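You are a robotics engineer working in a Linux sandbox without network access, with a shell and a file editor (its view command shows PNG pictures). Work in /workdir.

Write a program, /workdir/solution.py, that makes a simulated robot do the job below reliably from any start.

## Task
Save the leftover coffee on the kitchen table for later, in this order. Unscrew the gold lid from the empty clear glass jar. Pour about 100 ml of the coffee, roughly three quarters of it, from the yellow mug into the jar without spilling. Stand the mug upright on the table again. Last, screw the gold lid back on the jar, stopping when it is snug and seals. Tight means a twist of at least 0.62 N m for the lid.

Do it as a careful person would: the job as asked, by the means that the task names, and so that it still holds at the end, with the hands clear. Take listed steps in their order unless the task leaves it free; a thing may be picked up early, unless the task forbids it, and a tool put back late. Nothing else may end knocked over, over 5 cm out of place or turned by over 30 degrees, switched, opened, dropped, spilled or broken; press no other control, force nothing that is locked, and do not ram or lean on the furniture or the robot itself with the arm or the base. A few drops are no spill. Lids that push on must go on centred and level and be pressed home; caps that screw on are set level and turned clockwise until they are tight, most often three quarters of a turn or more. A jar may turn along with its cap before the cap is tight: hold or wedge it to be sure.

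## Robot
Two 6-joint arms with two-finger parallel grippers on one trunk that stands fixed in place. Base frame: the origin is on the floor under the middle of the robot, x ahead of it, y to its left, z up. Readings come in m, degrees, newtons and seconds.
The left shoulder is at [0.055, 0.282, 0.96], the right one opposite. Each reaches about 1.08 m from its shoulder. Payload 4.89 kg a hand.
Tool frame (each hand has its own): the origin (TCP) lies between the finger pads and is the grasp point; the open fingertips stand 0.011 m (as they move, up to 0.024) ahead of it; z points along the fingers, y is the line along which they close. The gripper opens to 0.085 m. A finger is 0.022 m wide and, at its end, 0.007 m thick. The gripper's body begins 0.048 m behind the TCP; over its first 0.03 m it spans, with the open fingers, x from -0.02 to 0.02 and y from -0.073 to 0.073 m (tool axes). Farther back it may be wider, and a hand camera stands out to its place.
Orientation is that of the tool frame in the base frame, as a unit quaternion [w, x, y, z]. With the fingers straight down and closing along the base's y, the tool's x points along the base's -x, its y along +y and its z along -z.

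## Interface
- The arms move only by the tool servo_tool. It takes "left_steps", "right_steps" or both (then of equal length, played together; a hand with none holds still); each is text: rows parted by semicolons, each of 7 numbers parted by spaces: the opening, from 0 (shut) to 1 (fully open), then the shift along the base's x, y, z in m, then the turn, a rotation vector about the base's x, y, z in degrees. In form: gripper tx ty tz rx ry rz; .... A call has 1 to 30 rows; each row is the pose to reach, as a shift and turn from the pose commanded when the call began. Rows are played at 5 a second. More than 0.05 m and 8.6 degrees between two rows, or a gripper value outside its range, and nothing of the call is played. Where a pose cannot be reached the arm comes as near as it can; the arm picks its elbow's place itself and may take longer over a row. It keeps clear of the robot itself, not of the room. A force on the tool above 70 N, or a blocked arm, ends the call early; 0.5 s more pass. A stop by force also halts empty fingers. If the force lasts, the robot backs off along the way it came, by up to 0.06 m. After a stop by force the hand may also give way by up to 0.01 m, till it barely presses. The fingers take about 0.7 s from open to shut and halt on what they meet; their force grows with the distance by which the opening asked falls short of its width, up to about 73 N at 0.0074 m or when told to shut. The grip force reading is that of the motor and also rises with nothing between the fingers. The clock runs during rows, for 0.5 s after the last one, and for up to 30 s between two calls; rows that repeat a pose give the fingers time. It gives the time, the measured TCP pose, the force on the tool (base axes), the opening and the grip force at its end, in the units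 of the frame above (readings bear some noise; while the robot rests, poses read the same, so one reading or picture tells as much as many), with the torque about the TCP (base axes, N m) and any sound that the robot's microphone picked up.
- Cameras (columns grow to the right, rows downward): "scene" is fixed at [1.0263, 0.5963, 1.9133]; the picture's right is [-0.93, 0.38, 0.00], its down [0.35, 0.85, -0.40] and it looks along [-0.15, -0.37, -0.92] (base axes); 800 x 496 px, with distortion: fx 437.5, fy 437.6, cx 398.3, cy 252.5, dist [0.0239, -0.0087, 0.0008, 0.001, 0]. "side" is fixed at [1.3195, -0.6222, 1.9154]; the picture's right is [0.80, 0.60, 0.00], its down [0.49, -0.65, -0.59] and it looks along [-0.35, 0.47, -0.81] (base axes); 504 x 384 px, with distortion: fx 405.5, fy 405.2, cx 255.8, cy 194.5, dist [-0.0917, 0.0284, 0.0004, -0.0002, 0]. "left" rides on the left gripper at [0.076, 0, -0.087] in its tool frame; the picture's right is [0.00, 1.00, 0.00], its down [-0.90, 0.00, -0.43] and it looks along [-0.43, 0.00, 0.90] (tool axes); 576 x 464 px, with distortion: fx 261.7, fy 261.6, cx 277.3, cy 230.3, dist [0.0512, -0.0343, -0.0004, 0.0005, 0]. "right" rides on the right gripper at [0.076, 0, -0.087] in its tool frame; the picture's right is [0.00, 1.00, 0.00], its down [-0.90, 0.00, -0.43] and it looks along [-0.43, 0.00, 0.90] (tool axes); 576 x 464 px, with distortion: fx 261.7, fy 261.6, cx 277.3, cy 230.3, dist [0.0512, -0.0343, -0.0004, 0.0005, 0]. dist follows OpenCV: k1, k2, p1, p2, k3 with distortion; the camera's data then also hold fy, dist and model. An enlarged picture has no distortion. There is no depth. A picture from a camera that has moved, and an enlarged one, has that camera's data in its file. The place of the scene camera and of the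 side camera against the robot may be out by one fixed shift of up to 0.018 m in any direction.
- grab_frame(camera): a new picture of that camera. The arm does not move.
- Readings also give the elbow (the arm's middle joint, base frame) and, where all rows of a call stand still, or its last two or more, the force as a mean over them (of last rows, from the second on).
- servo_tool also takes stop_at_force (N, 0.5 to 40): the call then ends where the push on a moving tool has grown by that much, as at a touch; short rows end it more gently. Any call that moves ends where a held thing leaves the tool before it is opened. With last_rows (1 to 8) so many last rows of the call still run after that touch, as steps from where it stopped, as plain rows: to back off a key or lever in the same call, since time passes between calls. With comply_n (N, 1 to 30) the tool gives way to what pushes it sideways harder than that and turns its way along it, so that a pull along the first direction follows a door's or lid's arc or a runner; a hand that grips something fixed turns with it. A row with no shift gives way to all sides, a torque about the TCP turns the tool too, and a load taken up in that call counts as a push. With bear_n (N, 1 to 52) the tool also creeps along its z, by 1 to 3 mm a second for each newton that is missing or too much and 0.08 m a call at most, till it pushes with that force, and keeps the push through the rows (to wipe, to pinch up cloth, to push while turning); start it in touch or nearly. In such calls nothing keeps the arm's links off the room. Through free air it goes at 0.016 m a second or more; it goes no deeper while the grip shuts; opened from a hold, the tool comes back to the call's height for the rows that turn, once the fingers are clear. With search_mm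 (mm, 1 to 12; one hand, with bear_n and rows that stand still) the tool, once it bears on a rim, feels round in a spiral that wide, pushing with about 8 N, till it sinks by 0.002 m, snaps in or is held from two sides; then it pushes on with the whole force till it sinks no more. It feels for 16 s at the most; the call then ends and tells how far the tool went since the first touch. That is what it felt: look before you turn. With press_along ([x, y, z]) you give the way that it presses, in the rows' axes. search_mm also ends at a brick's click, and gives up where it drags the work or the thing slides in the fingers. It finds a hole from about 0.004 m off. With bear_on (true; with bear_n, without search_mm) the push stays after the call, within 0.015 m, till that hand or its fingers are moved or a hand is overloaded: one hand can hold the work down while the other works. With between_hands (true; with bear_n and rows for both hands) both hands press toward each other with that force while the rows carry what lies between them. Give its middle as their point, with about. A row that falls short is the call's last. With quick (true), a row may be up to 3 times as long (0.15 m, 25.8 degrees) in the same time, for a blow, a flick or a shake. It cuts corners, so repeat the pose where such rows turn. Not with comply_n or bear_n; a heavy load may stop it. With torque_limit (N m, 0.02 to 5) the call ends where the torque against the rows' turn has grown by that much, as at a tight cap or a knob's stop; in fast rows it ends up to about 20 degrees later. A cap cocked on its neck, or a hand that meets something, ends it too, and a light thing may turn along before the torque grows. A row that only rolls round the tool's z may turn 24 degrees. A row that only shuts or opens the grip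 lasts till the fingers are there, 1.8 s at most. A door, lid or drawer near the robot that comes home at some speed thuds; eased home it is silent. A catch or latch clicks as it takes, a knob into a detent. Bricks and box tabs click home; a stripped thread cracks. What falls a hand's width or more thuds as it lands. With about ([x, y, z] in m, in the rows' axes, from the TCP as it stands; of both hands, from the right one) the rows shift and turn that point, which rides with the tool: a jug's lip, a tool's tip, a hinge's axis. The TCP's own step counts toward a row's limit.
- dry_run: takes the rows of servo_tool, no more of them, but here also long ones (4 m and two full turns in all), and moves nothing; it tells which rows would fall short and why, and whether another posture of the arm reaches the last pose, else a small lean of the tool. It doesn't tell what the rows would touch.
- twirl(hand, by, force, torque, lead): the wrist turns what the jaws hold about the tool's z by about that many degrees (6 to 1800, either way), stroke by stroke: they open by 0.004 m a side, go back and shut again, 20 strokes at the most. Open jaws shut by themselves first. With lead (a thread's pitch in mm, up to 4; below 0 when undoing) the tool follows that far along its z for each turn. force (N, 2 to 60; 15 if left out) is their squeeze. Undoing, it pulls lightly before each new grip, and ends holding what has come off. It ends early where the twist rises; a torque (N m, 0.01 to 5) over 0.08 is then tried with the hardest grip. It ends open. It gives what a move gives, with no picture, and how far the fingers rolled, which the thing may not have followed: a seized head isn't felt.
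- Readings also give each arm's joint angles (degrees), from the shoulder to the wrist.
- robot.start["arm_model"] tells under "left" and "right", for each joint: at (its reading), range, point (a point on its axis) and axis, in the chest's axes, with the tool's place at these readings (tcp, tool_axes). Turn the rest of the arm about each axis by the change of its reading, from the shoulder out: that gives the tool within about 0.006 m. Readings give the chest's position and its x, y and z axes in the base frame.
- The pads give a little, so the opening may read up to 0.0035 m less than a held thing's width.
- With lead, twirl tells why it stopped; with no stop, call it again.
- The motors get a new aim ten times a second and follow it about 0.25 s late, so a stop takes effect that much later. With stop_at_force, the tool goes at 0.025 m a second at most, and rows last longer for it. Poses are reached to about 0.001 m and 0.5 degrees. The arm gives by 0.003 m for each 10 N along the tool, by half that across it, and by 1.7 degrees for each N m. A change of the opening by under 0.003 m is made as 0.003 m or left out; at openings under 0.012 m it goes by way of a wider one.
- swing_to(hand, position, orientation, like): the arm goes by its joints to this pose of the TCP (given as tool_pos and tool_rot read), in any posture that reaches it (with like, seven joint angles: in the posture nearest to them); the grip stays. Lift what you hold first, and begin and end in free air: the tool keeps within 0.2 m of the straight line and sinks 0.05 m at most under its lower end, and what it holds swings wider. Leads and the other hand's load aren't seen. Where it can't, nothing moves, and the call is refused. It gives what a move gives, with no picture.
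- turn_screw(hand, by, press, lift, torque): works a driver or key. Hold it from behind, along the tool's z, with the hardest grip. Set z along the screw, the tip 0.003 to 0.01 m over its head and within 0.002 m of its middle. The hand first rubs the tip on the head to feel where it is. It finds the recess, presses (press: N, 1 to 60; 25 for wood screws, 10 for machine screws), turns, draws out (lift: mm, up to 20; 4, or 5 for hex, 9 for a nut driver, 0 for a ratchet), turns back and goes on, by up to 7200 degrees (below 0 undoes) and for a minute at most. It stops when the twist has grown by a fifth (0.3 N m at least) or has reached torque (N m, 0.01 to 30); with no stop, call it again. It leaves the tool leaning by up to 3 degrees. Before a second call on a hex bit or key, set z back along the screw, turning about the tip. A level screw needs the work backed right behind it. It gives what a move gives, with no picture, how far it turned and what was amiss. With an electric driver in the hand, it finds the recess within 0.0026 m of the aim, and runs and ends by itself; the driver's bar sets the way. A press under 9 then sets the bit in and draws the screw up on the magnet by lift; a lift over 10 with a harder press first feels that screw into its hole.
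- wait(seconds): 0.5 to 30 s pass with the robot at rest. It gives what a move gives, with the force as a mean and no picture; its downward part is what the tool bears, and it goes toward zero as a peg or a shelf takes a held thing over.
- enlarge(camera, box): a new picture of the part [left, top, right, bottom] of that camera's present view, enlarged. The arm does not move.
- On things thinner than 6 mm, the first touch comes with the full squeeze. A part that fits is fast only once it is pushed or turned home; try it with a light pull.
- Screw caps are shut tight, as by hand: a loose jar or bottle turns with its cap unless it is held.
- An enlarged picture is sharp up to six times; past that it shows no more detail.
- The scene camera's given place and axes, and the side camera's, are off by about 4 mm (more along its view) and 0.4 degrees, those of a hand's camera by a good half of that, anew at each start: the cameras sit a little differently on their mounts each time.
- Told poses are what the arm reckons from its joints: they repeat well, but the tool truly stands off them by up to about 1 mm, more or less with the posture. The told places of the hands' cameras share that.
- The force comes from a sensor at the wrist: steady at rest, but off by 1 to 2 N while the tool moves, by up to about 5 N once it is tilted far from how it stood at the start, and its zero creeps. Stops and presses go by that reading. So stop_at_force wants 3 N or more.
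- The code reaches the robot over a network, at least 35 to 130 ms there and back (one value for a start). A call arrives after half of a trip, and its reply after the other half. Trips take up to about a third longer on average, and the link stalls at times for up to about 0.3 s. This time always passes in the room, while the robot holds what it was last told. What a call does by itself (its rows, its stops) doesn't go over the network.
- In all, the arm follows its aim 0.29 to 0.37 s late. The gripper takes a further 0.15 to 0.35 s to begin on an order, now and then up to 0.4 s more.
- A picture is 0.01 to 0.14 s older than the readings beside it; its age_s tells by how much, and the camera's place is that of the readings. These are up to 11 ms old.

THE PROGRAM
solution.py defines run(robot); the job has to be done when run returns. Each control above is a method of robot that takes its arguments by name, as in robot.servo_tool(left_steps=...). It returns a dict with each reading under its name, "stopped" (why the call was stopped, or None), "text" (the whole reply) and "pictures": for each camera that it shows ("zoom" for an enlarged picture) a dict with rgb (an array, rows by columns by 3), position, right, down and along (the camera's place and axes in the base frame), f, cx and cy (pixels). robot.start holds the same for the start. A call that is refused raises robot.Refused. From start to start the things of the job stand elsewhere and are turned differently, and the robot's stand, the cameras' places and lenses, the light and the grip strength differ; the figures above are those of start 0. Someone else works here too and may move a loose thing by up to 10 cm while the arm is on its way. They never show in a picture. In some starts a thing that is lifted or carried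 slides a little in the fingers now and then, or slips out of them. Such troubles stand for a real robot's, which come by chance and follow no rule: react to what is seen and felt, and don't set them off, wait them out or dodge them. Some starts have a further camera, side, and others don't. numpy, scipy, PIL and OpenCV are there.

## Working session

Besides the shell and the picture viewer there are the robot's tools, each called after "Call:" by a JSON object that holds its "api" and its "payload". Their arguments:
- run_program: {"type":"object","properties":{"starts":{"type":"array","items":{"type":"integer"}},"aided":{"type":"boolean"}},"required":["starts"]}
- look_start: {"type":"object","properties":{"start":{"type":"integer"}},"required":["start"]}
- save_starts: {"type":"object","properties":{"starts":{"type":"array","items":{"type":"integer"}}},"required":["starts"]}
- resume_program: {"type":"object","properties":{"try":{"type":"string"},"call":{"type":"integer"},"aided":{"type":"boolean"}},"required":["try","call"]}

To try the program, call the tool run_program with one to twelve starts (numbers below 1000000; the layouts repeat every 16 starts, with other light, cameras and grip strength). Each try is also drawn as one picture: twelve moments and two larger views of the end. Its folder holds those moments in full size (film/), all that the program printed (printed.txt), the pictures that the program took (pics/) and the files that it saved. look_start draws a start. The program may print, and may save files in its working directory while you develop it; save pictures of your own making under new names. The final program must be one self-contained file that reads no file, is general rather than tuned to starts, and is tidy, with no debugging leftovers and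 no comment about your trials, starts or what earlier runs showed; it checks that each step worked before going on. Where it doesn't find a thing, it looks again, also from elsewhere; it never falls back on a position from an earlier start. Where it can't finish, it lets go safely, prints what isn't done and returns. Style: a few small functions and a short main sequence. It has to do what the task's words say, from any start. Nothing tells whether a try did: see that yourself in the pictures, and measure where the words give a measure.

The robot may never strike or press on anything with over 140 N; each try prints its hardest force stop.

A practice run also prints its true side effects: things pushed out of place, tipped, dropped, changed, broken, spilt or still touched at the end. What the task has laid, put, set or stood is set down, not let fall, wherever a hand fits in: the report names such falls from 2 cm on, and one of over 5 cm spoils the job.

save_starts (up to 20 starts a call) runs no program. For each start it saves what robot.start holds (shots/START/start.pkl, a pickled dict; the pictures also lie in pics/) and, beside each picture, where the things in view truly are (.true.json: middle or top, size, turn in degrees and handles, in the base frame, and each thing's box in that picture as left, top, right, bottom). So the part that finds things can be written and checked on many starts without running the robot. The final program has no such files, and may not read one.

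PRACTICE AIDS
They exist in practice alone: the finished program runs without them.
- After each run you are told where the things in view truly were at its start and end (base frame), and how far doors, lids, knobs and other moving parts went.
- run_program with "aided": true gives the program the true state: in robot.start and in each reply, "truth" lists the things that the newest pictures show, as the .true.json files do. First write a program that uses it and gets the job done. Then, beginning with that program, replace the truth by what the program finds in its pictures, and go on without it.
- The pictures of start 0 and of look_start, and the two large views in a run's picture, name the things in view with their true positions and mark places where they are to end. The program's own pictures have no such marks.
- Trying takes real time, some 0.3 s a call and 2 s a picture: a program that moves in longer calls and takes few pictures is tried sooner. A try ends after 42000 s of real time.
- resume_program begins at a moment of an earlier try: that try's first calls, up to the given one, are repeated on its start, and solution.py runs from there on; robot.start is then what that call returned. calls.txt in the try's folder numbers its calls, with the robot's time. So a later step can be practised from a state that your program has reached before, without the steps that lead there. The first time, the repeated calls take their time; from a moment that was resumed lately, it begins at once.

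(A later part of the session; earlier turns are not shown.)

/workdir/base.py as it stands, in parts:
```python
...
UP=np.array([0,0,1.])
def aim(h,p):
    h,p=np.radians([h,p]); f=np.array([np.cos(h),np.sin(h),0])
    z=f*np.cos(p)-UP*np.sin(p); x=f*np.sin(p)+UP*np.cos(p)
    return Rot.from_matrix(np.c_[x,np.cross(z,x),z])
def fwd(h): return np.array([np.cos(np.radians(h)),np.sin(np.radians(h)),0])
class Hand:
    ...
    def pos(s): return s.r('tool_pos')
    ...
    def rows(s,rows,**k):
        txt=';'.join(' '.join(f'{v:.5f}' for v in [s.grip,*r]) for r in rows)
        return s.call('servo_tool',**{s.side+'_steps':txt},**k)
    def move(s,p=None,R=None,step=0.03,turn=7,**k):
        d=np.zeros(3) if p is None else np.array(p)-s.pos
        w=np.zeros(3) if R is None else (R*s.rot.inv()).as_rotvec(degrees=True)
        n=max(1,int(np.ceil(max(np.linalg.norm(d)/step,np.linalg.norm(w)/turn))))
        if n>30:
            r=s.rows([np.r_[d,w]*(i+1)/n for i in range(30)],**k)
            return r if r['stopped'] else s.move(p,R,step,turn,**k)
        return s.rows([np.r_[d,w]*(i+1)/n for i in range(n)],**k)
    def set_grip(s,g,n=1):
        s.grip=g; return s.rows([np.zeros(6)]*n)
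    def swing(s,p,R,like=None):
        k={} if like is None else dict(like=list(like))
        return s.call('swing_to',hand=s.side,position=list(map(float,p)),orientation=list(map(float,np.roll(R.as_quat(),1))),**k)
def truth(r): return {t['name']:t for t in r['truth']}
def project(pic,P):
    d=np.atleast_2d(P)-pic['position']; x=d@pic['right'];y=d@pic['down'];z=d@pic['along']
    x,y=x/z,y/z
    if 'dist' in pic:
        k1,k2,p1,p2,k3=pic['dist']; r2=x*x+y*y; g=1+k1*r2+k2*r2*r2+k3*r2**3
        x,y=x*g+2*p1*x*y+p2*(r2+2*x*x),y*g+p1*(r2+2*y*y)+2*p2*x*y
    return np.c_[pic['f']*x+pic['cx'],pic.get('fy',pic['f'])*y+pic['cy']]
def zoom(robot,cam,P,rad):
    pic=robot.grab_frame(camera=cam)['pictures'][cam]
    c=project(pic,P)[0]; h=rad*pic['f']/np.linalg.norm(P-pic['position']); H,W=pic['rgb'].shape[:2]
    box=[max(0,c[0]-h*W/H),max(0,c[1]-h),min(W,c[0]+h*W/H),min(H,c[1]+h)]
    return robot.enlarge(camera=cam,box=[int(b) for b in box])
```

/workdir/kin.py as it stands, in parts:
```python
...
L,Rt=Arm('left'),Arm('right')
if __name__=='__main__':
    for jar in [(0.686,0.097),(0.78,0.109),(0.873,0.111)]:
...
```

View /workdir/pics/a.png

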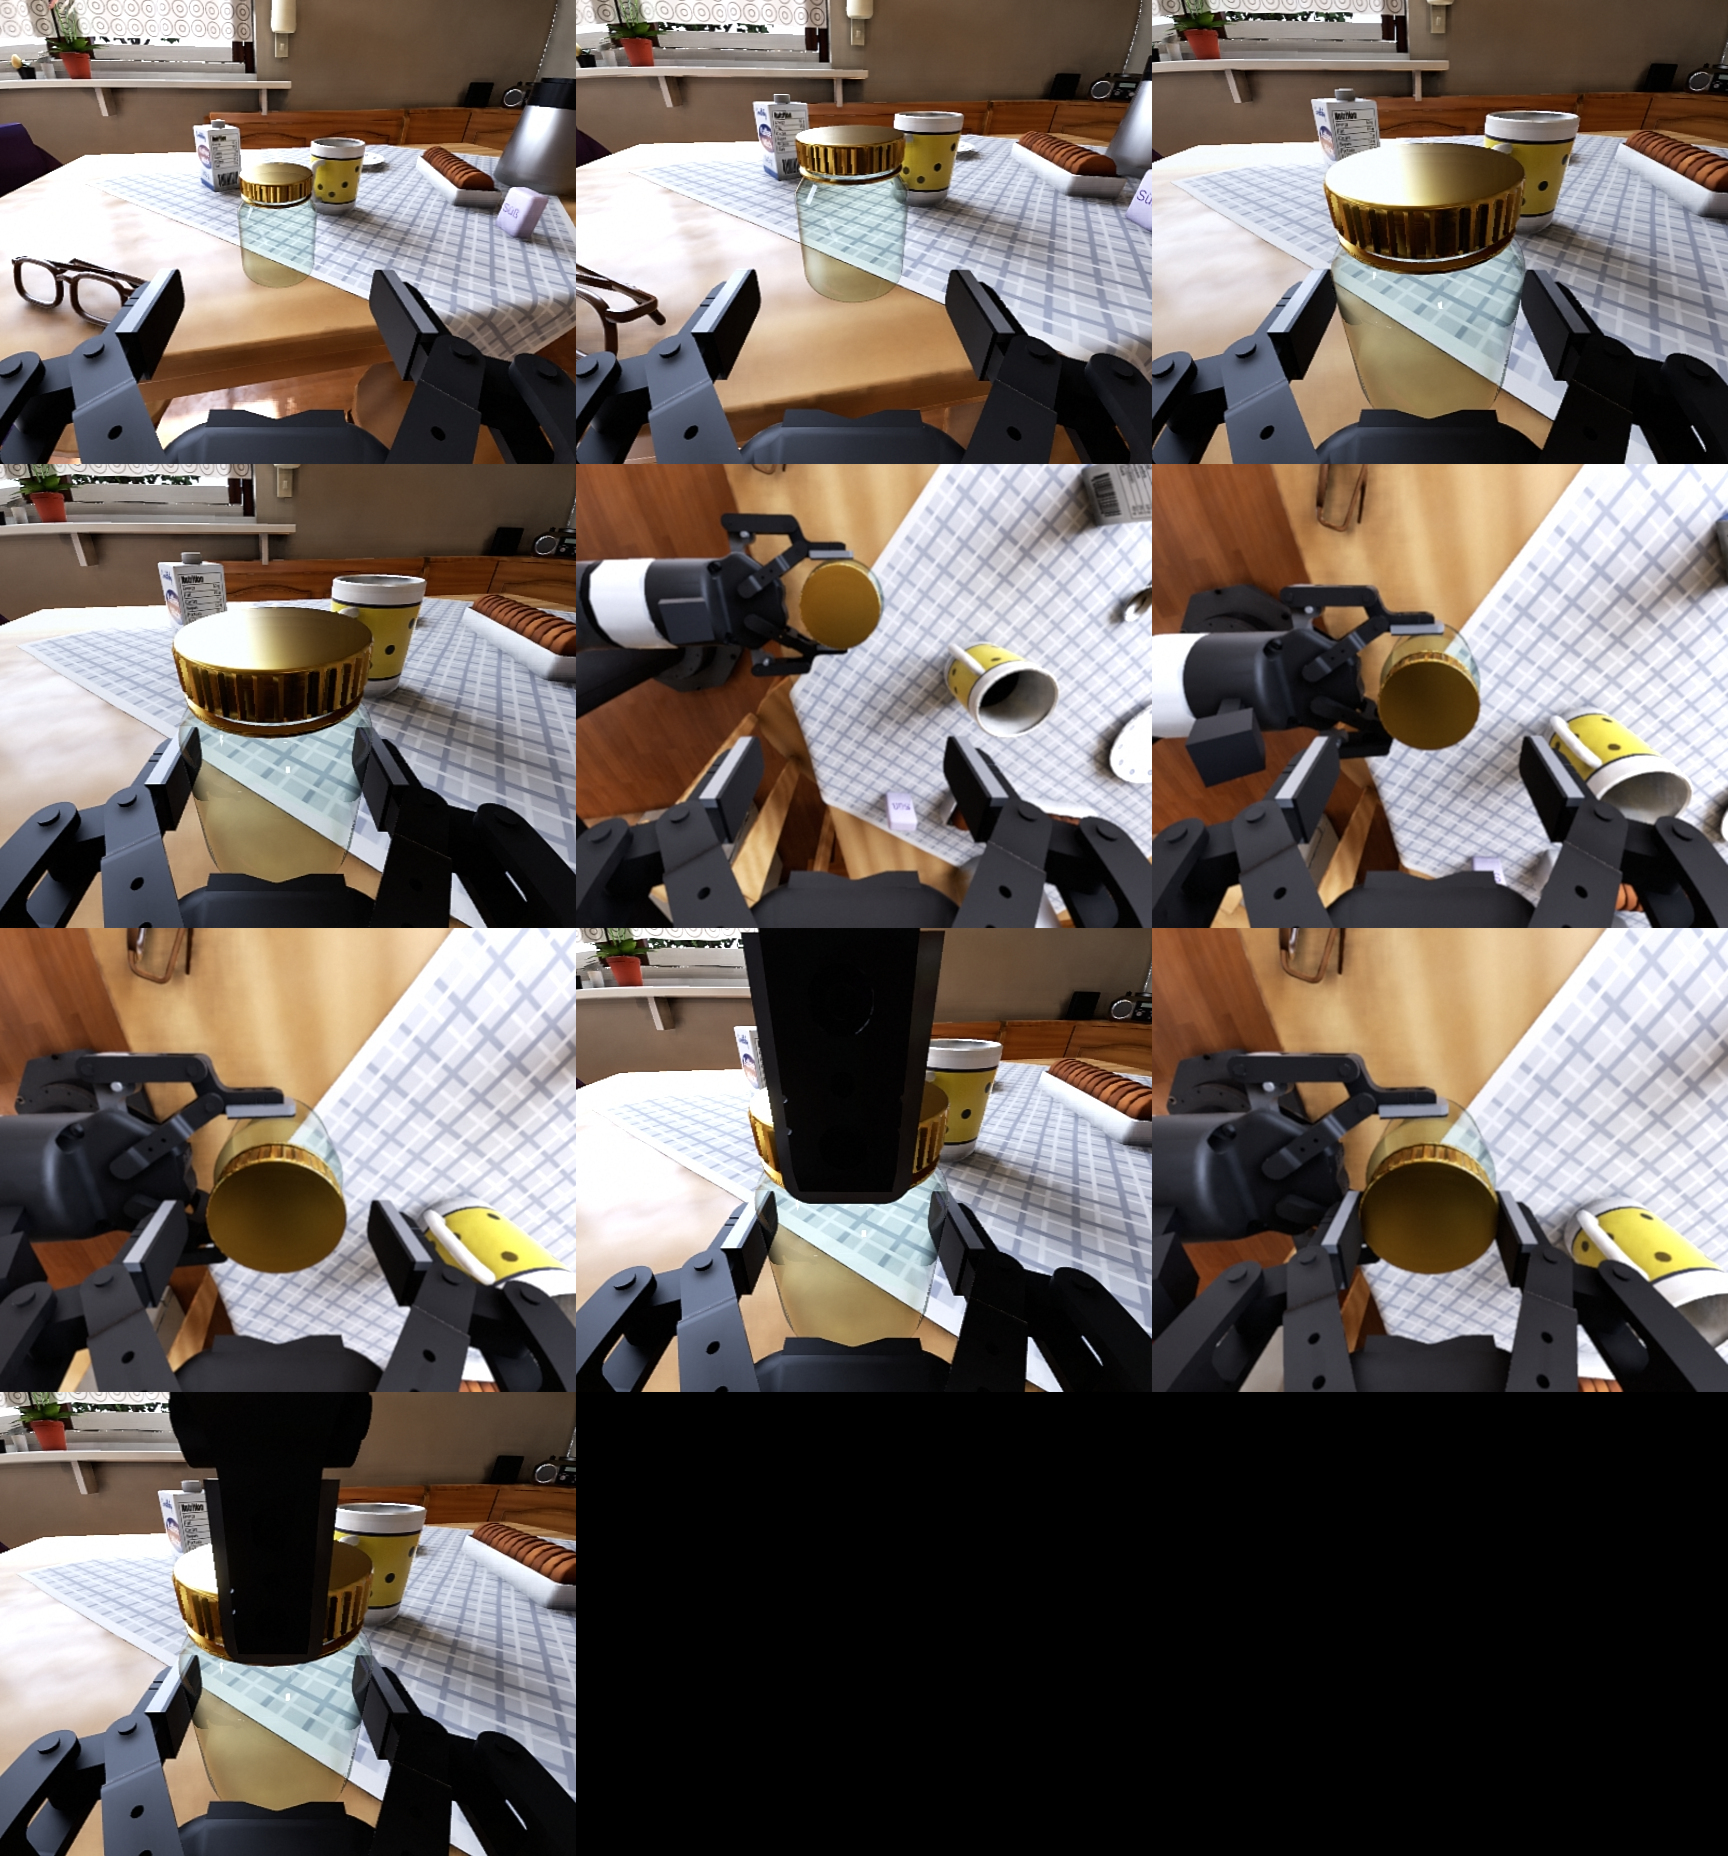

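View /workdir/pics/b.png

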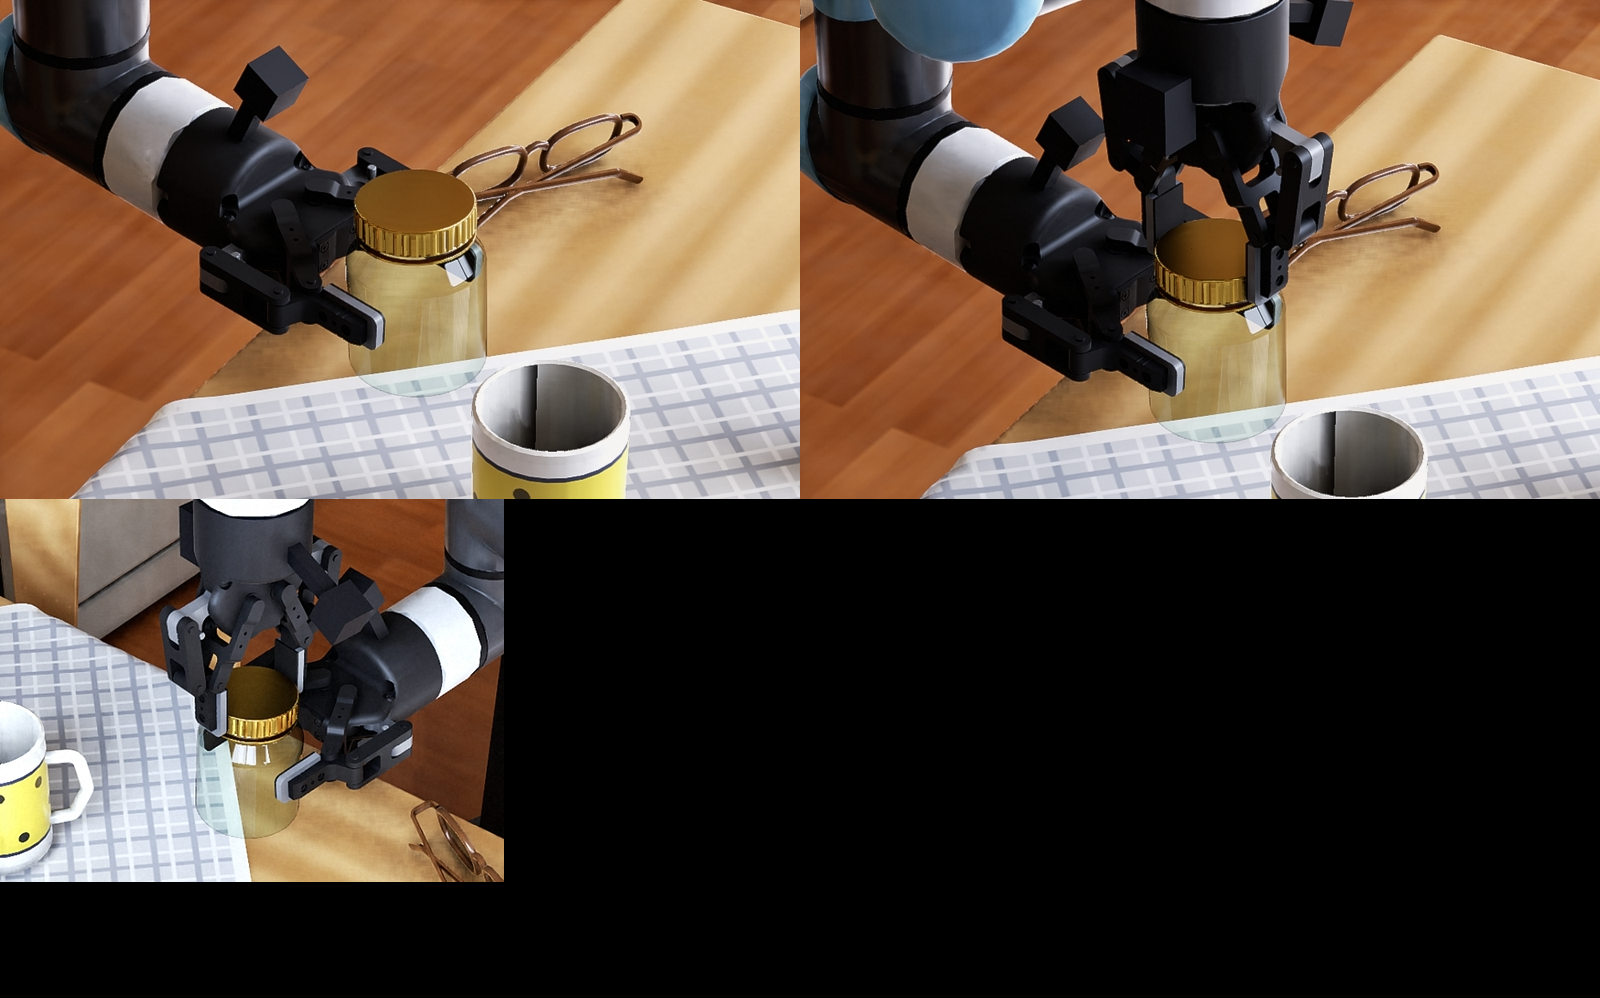

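```bash
cd /workdir; cat > exp.py <<'E'
def run(robot):
    L,R=Hand(robot,'left'),Hand(robot,'right')
    # right hand upright at a known place, left camera looks at it from the side
    R.move([0.62,-0.12,1.02],aim(180,90))
    Rj=aim(-90,-25.5)
    c=np.array([0.62,0.23,1.09])
    p=c-Rj.apply([0.076,0,-0.087])
    try: L.swing(p,Rj)
    except Exception as e: print(e)
    r=robot.grab_frame(camera='left'); print({k:v for k,v in r['pictures']['left'].items() if k!='rgb'})
    robot.enlarge(camera='left',box=[177,130,377,330])
    R.move([0.62,-0.12,1.02],aim(90,90))
    robot.enlarge(camera='left',box=[177,130,377,330])
    R.set_grip(0.74,3)
    robot.enlarge(camera='left',box=[177,130,377,330])
E
cat base.py exp.py > solution.py
```

```text
(no output)
```

Call:
{"api": "run_program", "payload": {"starts": [3], "aided": true}}

```text
start 3: the program ran to its end; ended at 8 s after 8 calls; force stops 0; side effects: none; picture: runs/004_start3/film.png
truly, at the start (base frame, m): empty jar middle [0.69, 0.09, 0.8], turned -90.0 degrees; mug middle [0.82, -0.008, 0.8], turned 130.0 degrees; kitchen table top [0.945, -0.075, 0.75], turned 180.0 degrees; sweetener box middle [0.715, -0.22, 0.778], turned 165.0 degrees; jug lid middle [0.854, -0.446, 0.929], turned to -0.0 degrees (shut 0.0, open 75.0); biscuit middle [0.807, -0.242, 0.778], turned 158.0 degrees; biscuit middle [0.823, -0.249, 0.778], turned 158.0 degrees; biscuit middle [0.839, -0.256, 0.778], turned 158.0 degrees; lid middle [0.688, 0.091, 0.845], turned -90.0 degrees; thermal jug middle [0.837, -0.44, 0.84], turned 162.0 degrees; biscuit middle [0.855, -0.262, 0.778], turned 158.0 degrees; biscuit middle [0.872, -0.269, 0.778], turned 158.0 degrees; folded glasses middle [0.675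, 0.26, 0.771], turned -118.0 degrees; biscuit middle [0.888, -0.275, 0.778], turned 158.0 degrees; biscuit middle [0.904, -0.282, 0.778], turned 158.0 degrees; biscuit middle [0.92, -0.288, 0.778], turned 158.0 degrees
truly, at the end (base frame, m): empty jar middle [0.69, 0.09, 0.8], turned -90.0 degrees; mug middle [0.82, -0.008, 0.8], turned 130.0 degrees; kitchen table top [0.945, -0.075, 0.75], turned 180.0 degrees; sweetener box middle [0.715, -0.22, 0.778], turned 165.0 degrees; lid middle [0.688, 0.091, 0.845], turned -90.0 degrees; biscuit middle [0.807, -0.242, 0.778], turned 158.0 degrees; biscuit middle [0.823, -0.249, 0.778], turned 158.0 degrees; biscuit middle [0.839, -0.256, 0.778], turned 158.0 degrees; biscuit middle [0.855, -0.262, 0.778], turned 158.0 degrees; biscuit middle [0.872, -0.269, 0.778], turned 158.0 degrees; biscuit middle [0.888, -0.275, 0.778], turned 158.0 degrees; biscuit middle [0.904, -0.282, 0.778], turned 158.0 degrees; folded glasses middle [0.675, 0.26, 0.771], turned -118.0 degrees; jug lid middle [0.854, -0.446, 0.929], turned to -0.0 degrees (shut 0.0, open 75.0); biscuit tray middle [0.9, -0.281, 0.765], turned 158.0 degrees; biscuit middle [0.92, -0.288, 0.778], turned 158.0 degrees
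truly, parts that move: jug lid turns from 0 (shut) to 75 (open) degrees: -0 at the start, -0 to -0 on the way, -0 at the end
[servo_tool right t=1.9] p=[ 0.6201 -0.1198  1.0202] rv=[ 0.    -0.002 -1.   ] f=[ 0.5  0.3 -0.6] m=[-0.01  0.04  0.  ] o=0.0852 gf=0.1 q=[ 16.1  19.5   0.   85.  104.5  90.1  16.1] stop=None []
it found no way there; nothing moved
{'position': array([0.4869, 0.2869, 1.249 ]), 'right': array([0.    , 1.    , 0.0012]), 'down': array([ 0.9035, -0.0005,  0.4286]), 'along': array([ 0.4286,  0.001 , -0.9035]), 'f': 261.7, 'cx': 277.3, 'cy': 230.3, 'fy': 261.6, 'dist': array([ 0.0512, -0.0343, -0.0004,  0.0005,  0.    ]), 'model': 'radial', 'age_s': 0.039}
[servo_tool right t=5.6] p=[ 0.6201 -0.1199  1.0201] rv=[ 0.  0. -1.] f=[0.3 0.  0.1] m=[0.02 0.03 0.01] o=0.0852 gf=0.1 q=[ 16.   19.5   0.   85.  104.5  90.  106.2] stop=None []
[servo_tool right t=7.4] p=[ 0.6201 -0.1198  1.0201] rv=[ 0.  0. -1.] f=[ 0.1 -0.1 -0.1] m=[0.04 0.02 0.  ] o=0.0632 gf=0.1 q=[ 16.   19.5   0.   85.  104.5  90.  106.1] stop=None []
```

```bash
cd /workdir; cat > exp.py <<'E'
def run(robot):
    L,R=Hand(robot,'left'),Hand(robot,'right')
    t=np.array([0.76,-0.02,1.0])
    L.swing([0.55,0.2,1.0],aim(-30,0),[14,43,0,112,60,-84,0])
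    R.move(t,aim(180+45,90))
    Rj=aim(-45,-25.5)
    c=t+0.06*UP-0.33*fwd(-45)
    L.move(c-Rj.apply([0.076,0,-0.087]),Rj)
    r=robot.grab_frame(camera='left'); print({k:v for k,v in r['pictures']['left'].items() if k!='rgb'})
    robot.enlarge(camera='left',box=[177,130,377,330])
    R.move(t,aim(135,90))
    robot.enlarge(camera='left',box=[177,130,377,330])
    R.set_grip(0.74,3)
    robot.enlarge(camera='left',box=[177,130,377,330])
E
cat base.py exp.py > solution.py
```

```text
(no output)
```

Call:
{"api": "run_program", "payload": {"starts": [3]}}

```text
start 3: the program ran to its end; ended at 14 s after 9 calls; force stops 0; side effects: none; picture: runs/005_start3/film.png
truly, at the start (base frame, m): empty jar middle [0.69, 0.09, 0.8], turned -90.0 degrees; mug middle [0.82, -0.008, 0.8], turned 130.0 degrees; kitchen table top [0.945, -0.075, 0.75], turned 180.0 degrees; sweetener box middle [0.715, -0.22, 0.778], turned 165.0 degrees; jug lid middle [0.854, -0.446, 0.929], turned to -0.0 degrees (shut 0.0, open 75.0); biscuit middle [0.807, -0.242, 0.778], turned 158.0 degrees; biscuit middle [0.823, -0.249, 0.778], turned 158.0 degrees; biscuit middle [0.839, -0.256, 0.778], turned 158.0 degrees; lid middle [0.688, 0.091, 0.845], turned -90.0 degrees; thermal jug middle [0.837, -0.44, 0.84], turned 162.0 degrees; biscuit middle [0.855, -0.262, 0.778], turned 158.0 degrees; biscuit middle [0.872, -0.269, 0.778], turned 158.0 degrees; folded glasses middle [0.675, 0.26, 0.771], turned -118.0 degrees; biscuit middle [0.888, -0.275, 0.778], turned 158.0 degrees; biscuit middle [0.904, -0.282, 0.778], turned 158.0 degrees; biscuit middle [0.92, -0.288, 0.778], turned 158.0 degrees
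truly, at the end (base frame, m): empty jar middle [0.69, 0.09, 0.8], turned -90.0 degrees; mug middle [0.82, -0.008, 0.8], turned 130.0 degrees; kitchen table top [0.945, -0.075, 0.75], turned 180.0 degrees; lid middle [0.688, 0.091, 0.845], turned -90.0 degrees; folded glasses middle [0.675, 0.26, 0.771], turned -118.0 degrees; sweetener box middle [0.715, -0.22, 0.778], turned 165.0 degrees; biscuit middle [0.807, -0.242, 0.778], turned 158.0 degrees; biscuit middle [0.823, -0.249, 0.778], turned 158.0 degrees; biscuit middle [0.839, -0.256, 0.778], turned 158.0 degrees; milk carton middle [0.97, 0.15, 0.809], turned -155.0 degrees; biscuit middle [0.855, -0.262, 0.778], turned 158.0 degrees; biscuit middle [0.872, -0.269, 0.778], turned 158.0 degrees; biscuit middle [0.888, -0.275, 0.778], turned 158.0 degrees; teaspoon middle [1.035, 0.06, 0.756], turned -130.0 degrees; biscuit middle [0.904, -0.282, 0.778], turned 158.0 degrees; tablecloth middle [1.011, -0.11, 0.739], its own corners [[1.02, 0.41, 0.751], [0.592, -0.11, 0.654], [1.02, -0.631, 0.751], [1.297, -0.112, 0.504]], 89% lying open
truly, parts that move: jug lid turns from 0 (shut) to 75 (open) degrees: -0 at the start, -0 to -0 on the way, -0 at the end
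[swing_to left t=3.7] p=[0.5502 0.2001 1.    ] rv=[ 0.8652 -0.5015 -0.001 ] f=[-3.6  3.3 -1.1] m=[-0.03 -0.13 -0.11] o=0.0852 gf=0.1 q=[ -7.3  -0.5   0.  137.   46.3 -52.6   0. ] stop=None []
[servo_tool right t=6.6] p=[ 0.7602 -0.0195  1.    ] rv=[-0.0014 -0.0071 -1.    ] f=[ 0.7 -0.1 -0.6] m=[0.04 0.08 0.01] o=0.0852 gf=0.0 q=[ 20.3  45.8   0.   46.2  91.8  90.3 -24.8] stop=None []
[servo_tool left t=8.3] p=[0.6052 0.1345 1.0287] rv=[ 0.6372 -0.6397  0.4299] f=[-6.   3.4 -0.4] m=[0.23 0.34 0.28] o=0.0852 gf=0.1 q=[ -0.5  21.3   0.  131.5  97.1 -49.9  23.6] stop=None []
{'position': array([0.5267, 0.2128, 1.0579]), 'right': array([-0.7076, -0.7066, -0.0003]), 'down': array([-0.    ,  0.0004, -1.    ]), 'along': array([ 0.7066, -0.7076, -0.0003]), 'f': 261.7, 'cx': 277.3, 'cy': 230.3, 'fy': 261.6, 'dist': array([ 0.0512, -0.0343, -0.0004,  0.0005,  0.    ]), 'model': 'radial', 'age_s': 0.044}
[servo_tool right t=11.9] p=[ 0.7601 -0.0194  1.0001] rv=[ 0.0063 -0.0004 -1.    ] f=[ 0.   0.  -0.5] m=[ 0.02  0.   -0.01] o=0.0852 gf=0.0 q=[20.3 45.4  0.  47.  92.7 90.2 65.4] stop=None []
[servo_tool right t=13.7] p=[ 0.7601 -0.0195  1.0001] rv=[ 0.0063 -0.0004 -1.    ] f=[-0.1  0.  -0.5] m=[ 0.02  0.   -0.01] o=0.0632 gf=0.1 q=[20.3 45.4  0.  47.  92.7 90.2 65.3] stop=None []
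```

```bash
cd /workdir; cat > grid.py <<'E'
import sys,json,glob,cv2,numpy as np
from base import *
def load(f):
    p=json.load(open(f.replace('.png','.json'))); p={k:(np.array(v) if isinstance(v,list) else v) for k,v in p.items()}
    p['rgb']=cv2.imread(f)[:,:,::-1].copy(); return p
if __name__=='__main__':
    d=sorted(glob.glob('runs/*'))[-1]; out=[]
    for f in sorted(glob.glob(d+'/pics/*zoom.png')):
        p=load(f); im=(255*(p['rgb']/255.)**0.55).astype(np.uint8); t=np.array([0.76,-0.02,1.0]); e=fwd(45)
        for a in np.arange(-0.1,0.101,0.02):
            u=project(p,[t+a*e-0.04*UP,t+a*e+0.16*UP]).astype(int); cv2.line(im,tuple(u[0]),tuple(u[1]),(0,255,0) if abs(a)>1e-6 else (255,0,0),1)
        for a in np.arange(-0.04,0.161,0.02):
            u=project(p,[t-0.1*e+a*UP,t+0.1*e+a*UP]).astype(int); cv2.line(im,tuple(u[0]),tuple(u[1]),(0,255,0) if abs(a)>1e-6 else (255,0,0),1)
        out.append(im[:460])
    cv2.imwrite('pics/a.png',cv2.resize(np.hstack(out)[:,:,::-1],None,fx=1.15,fy=1.15))
E
python3 grid.py
```

```text
(no output)
```

View /workdir/pics/a.png

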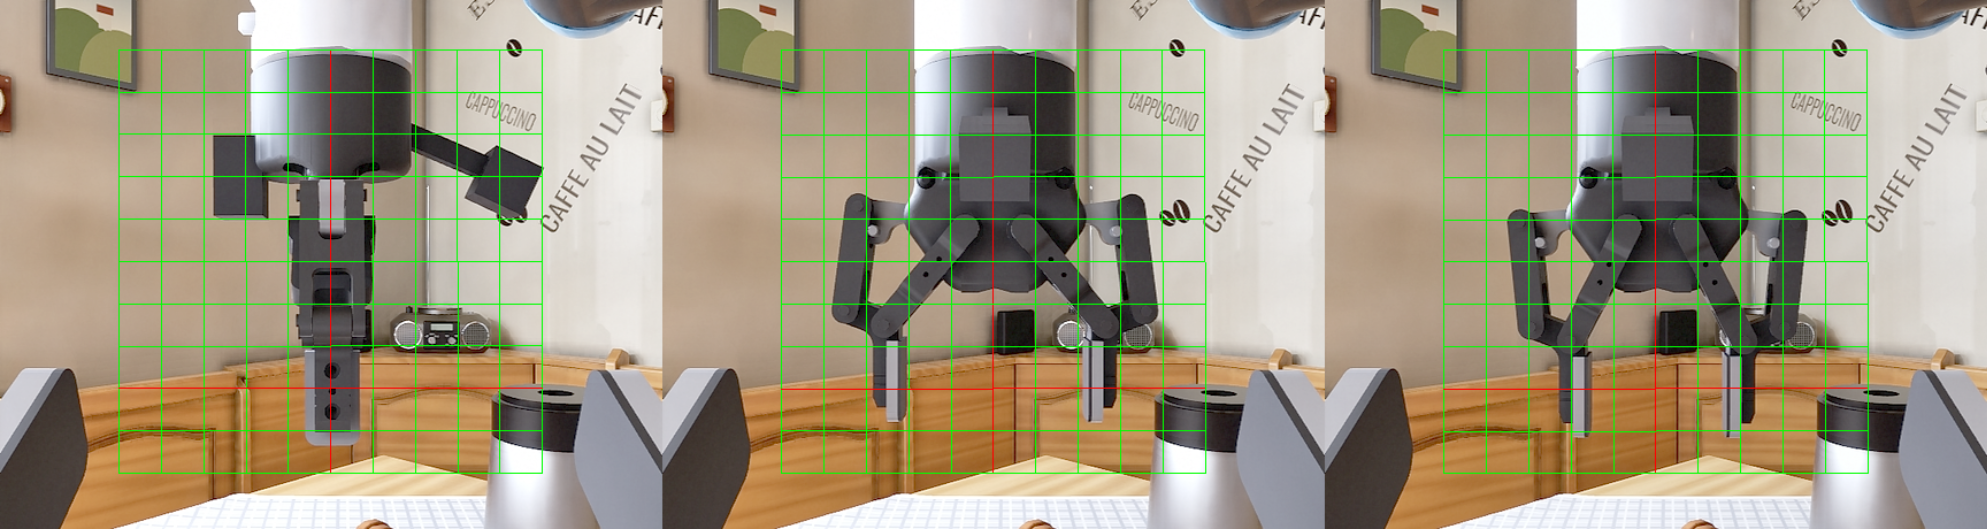

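```bash
cd /workdir; cat > exp.py <<'E'
def show(robot):
    t=truth(robot.grab_frame(camera='right')); print('   ',{k:(t[k]['centre'],t[k]['yaw'],t[k]['tilt'],t[k]['foot_top_z']) for k in ('lid','empty jar') if k in t})
def run(robot):
    L,R=Hand(robot,'left'),Hand(robot,'right')
    th=truth(robot.start); jar=np.array(th['empty jar']['centre']); lid=np.array(th['lid']['centre'])
    h=-10; Rj=aim(h,5); g=np.r_[jar[:2],0.806]-0.004*fwd(h)
    L.swing(g-0.14*fwd(h)+0.12*UP,Rj,[14,43,0,112,60,-84,0])
    L.move(g-0.08*fwd(h),Rj)
    L.move(g,Rj,step=0.015)
    L.set_grip(0,3)
    r=robot.grab_frame(camera='left');lid=np.array(truth(r)['lid']['centre'])
    R.move(lid+0.08*UP,aim(h+180-45,90))
    R.move(lid+0.014*UP,aim(h+180-45,90),step=0.01)
    for k in range(4):
        R.set_grip(0,2); show(robot)
        for a in (2,3,5,10,20,25,25):
            R.rows([[0,0,0,0,0,a*(i+1)/4] for i in range(4)])
        show(robot)
        R.move(R.pos+0.004*UP,stop_at_force=8); show(robot)
        R.move(np.r_[lid[:2],R.pos[2]-0.004])
        R.set_grip(0.86,2)
        R.move(lid+0.015*UP,aim(h+180-45,90)); show(robot)
E
cat base.py exp.py > solution.py
```

```text
(no output)
```

Call:
{"api": "run_program", "payload": {"starts": [3], "aided": true}}

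```text
start 3: the program ran to its end; ended at 100 s after 71 calls; force stops 0; side effects: empty jar is still touched; picture: runs/006_start3/film.png
truly, at the start (base frame, m): empty jar middle [0.69, 0.09, 0.8], turned -90.0 degrees; mug middle [0.82, -0.008, 0.8], turned 130.0 degrees; kitchen table top [0.945, -0.075, 0.75], turned 180.0 degrees; sweetener box middle [0.715, -0.22, 0.778], turned 165.0 degrees; jug lid middle [0.854, -0.446, 0.929], turned to -0.0 degrees (shut 0.0, open 75.0); biscuit middle [0.807, -0.242, 0.778], turned 158.0 degrees; biscuit middle [0.823, -0.249, 0.778], turned 158.0 degrees; biscuit middle [0.839, -0.256, 0.778], turned 158.0 degrees; lid middle [0.688, 0.091, 0.845], turned -90.0 degrees; thermal jug middle [0.837, -0.44, 0.84], turned 162.0 degrees; biscuit middle [0.855, -0.262, 0.778], turned 158.0 degrees; biscuit middle [0.872, -0.269, 0.778], turned 158.0 degrees; folded glasses middle [0.675, 0.26, 0.771], turned -118.0 degrees; biscuit middle [0.888, -0.275, 0.778], turned 158.0 degrees; biscuit middle [0.904, -0.282, 0.778], turned 158.0 degrees; biscuit middle [0.92, -0.288, 0.778], turned 158.0 degrees
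truly, at the end (base frame, m): empty jar middle [0.688, 0.09, 0.8], turned -85.0 degrees; mug middle [0.82, -0.008, 0.8], turned 130.0 degrees; kitchen table top [0.945, -0.075, 0.75], turned 180.0 degrees; lid middle [0.688, 0.09, 0.848], turned -90.0 degrees; folded glasses middle [0.675, 0.26, 0.771], turned -118.0 degrees; milk carton middle [0.97, 0.15, 0.809], turned -155.0 degrees; sweetener box middle [0.715, -0.22, 0.778], turned 165.0 degrees; teaspoon middle [1.035, 0.06, 0.756], turned -130.0 degrees; biscuit middle [0.808, -0.24, 0.778], turned 157.0 degrees; biscuit middle [0.824, -0.246, 0.778], turned 157.0 degrees; biscuit middle [0.84, -0.253, 0.778], turned 157.0 degrees; tablecloth middle [1.011, -0.11, 0.739], its own corners [[1.02, 0.41, 0.751], [0.592, -0.11, 0.654], [1.02, -0.631, 0.751], [1.297, -0.112, 0.504]], 89% lying open; biscuit middle [0.856, -0.259, 0.778], turned 157.0 degrees; biscuit middle [0.873, -0.266, 0.778], turned 157.0 degrees; biscuit middle [0.889, -0.272, 0.778], turned 156.0 degrees; biscuit middle [0.905, -0.279, 0.778], turned 156.0 degrees
truly, parts that move: jug lid turns from 0 (shut) to 75 (open) degrees: -0 at the start, -0 to -0 on the way, -0 at the end
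.5] p=[0.6883 0.0912 0.8582] rv=[ 0.0009  0.0018 -1.    ] f=[-2.6 -1.4  0.1] m=[-0.02  0.03 -0.06] o=0.062 gf=62.7 q=[ 29.6  50.6   0.   58.7 109.5  89.9  83. ] stop=None []
[servo_tool right t=85.0] p=[0.6879 0.091  0.8583] rv=[ 0.0035  0.0028 -1.    ] f=[-1.7 -1.2  0.6] m=[ 0.    0.08 -0.09] o=0.062 gf=62.9 q=[ 29.6  50.4   0.   59.1 109.8  89.9  79.7] stop=None []
[servo_tool right t=86.6] p=[0.6881 0.0911 0.8583] rv=[ 0.0015  0.0037 -1.    ] f=[-0.3 -0.5 -0.1] m=[0.02 0.04 0.01] o=0.062 gf=63.0 q=[ 29.6  50.5   0.   58.9 109.6  89.9  74.5] stop=None []
[servo_tool right t=88.1] p=[0.6885 0.0913 0.8583] rv=[-0.0013  0.0025 -1.    ] f=[-3.2 -2.8  0.7] m=[ 0.2  -0.16  0.02] o=0.062 gf=63.4 q=[ 29.6  50.6   0.   58.6 109.4  89.9  64.7] stop=None []
[servo_tool right t=89.6] p=[0.6884 0.0912 0.8583] rv=[-0.0037  0.0025 -1.    ] f=[-0.8 -1.7  0.2] m=[-0.05  0.07 -0.01] o=0.062 gf=62.8 q=[ 29.5  50.7   0.   58.4 109.   89.7  44.3] stop=None []
[servo_tool right t=91.2] p=[0.688  0.0909 0.8584] rv=[-0.0063  0.0035 -1.    ] f=[-1.1 -2.4  2.7] m=[ 0.02 -0.02  0.  ] o=0.062 gf=63.1 q=[ 29.5  50.7   0.   58.4 108.9  89.7  19.6] stop=None []
[servo_tool right t=92.7] p=[0.6881 0.0909 0.8585] rv=[-0.0069  0.002  -1.    ] f=[-1.6 -3.   2.4] m=[ 0.02 -0.09 -0.01] o=0.062 gf=63.2 q=[ 29.5  50.8   0.   58.2 108.6  89.8  -5.6] stop=None []
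    {'lid': ([0.689, 0.091, 0.848], -90.0, 1, [0.84, 0.856]), 'empty jar': ([0.689, 0.091, 0.8], -85.0, 0, [0.751, 0.849])}
[servo_tool right t=93.7] p=[0.6884 0.0917 0.8614] rv=[-0.0101 -0.0011 -0.9999] f=[ 0.2 -2.3 -0.5] m=[ 0.1   0.01 -0.01] o=0.062 gf=62.9 q=[ 29.6  50.8   0.   57.7 108.   89.7  -5.5] stop=None []
    {'lid': ([0.689, 0.092, 0.852], -90.0, 1, [0.844, 0.86]), 'empty jar': ([0.688, 0.09, 0.8], -85.0, 0, [0.751, 0.849])}
[servo_tool right t=94.8] p=[0.6877 0.0909 0.8582] rv=[-0.0069  0.002  -1.    ] f=[ 0.  -1.9  1.6] m=[ 0.11 -0.1   0.  ] o=0.062 gf=63.6 q=[ 29.5  50.7   0.   58.3 108.7  89.7  -5.5] stop=None []
[servo_tool right t=96.3] p=[0.6876 0.091  0.8577] rv=[-0.0069  0.002  -1.    ] f=[ 0.3 -0.6  0.8] m=[ 0.13  0.03 -0.01] o=0.0728 gf=0.1 q=[ 29.5  50.8   0.   58.4 108.8  89.7  -5.5] stop=None []
[servo_tool right t=99.6] p=[0.6883 0.0912 0.8603] rv=[-0.0026  0.0036 -1.    ] f=[-0.3  0.2  0.2] m=[-0.01 -0.04  0.  ] o=0.0728 gf=0.1 q=[ 29.6  50.5   0.   58.5 109.   89.8  84.7] stop=None []
    {'lid': ([0.688, 0.09, 0.848], -90.0, 0, [0.84, 0.856]), 'empty jar': ([0.688, 0.09, 0.8], -85.0, 0, [0.751, 0.849])}
```

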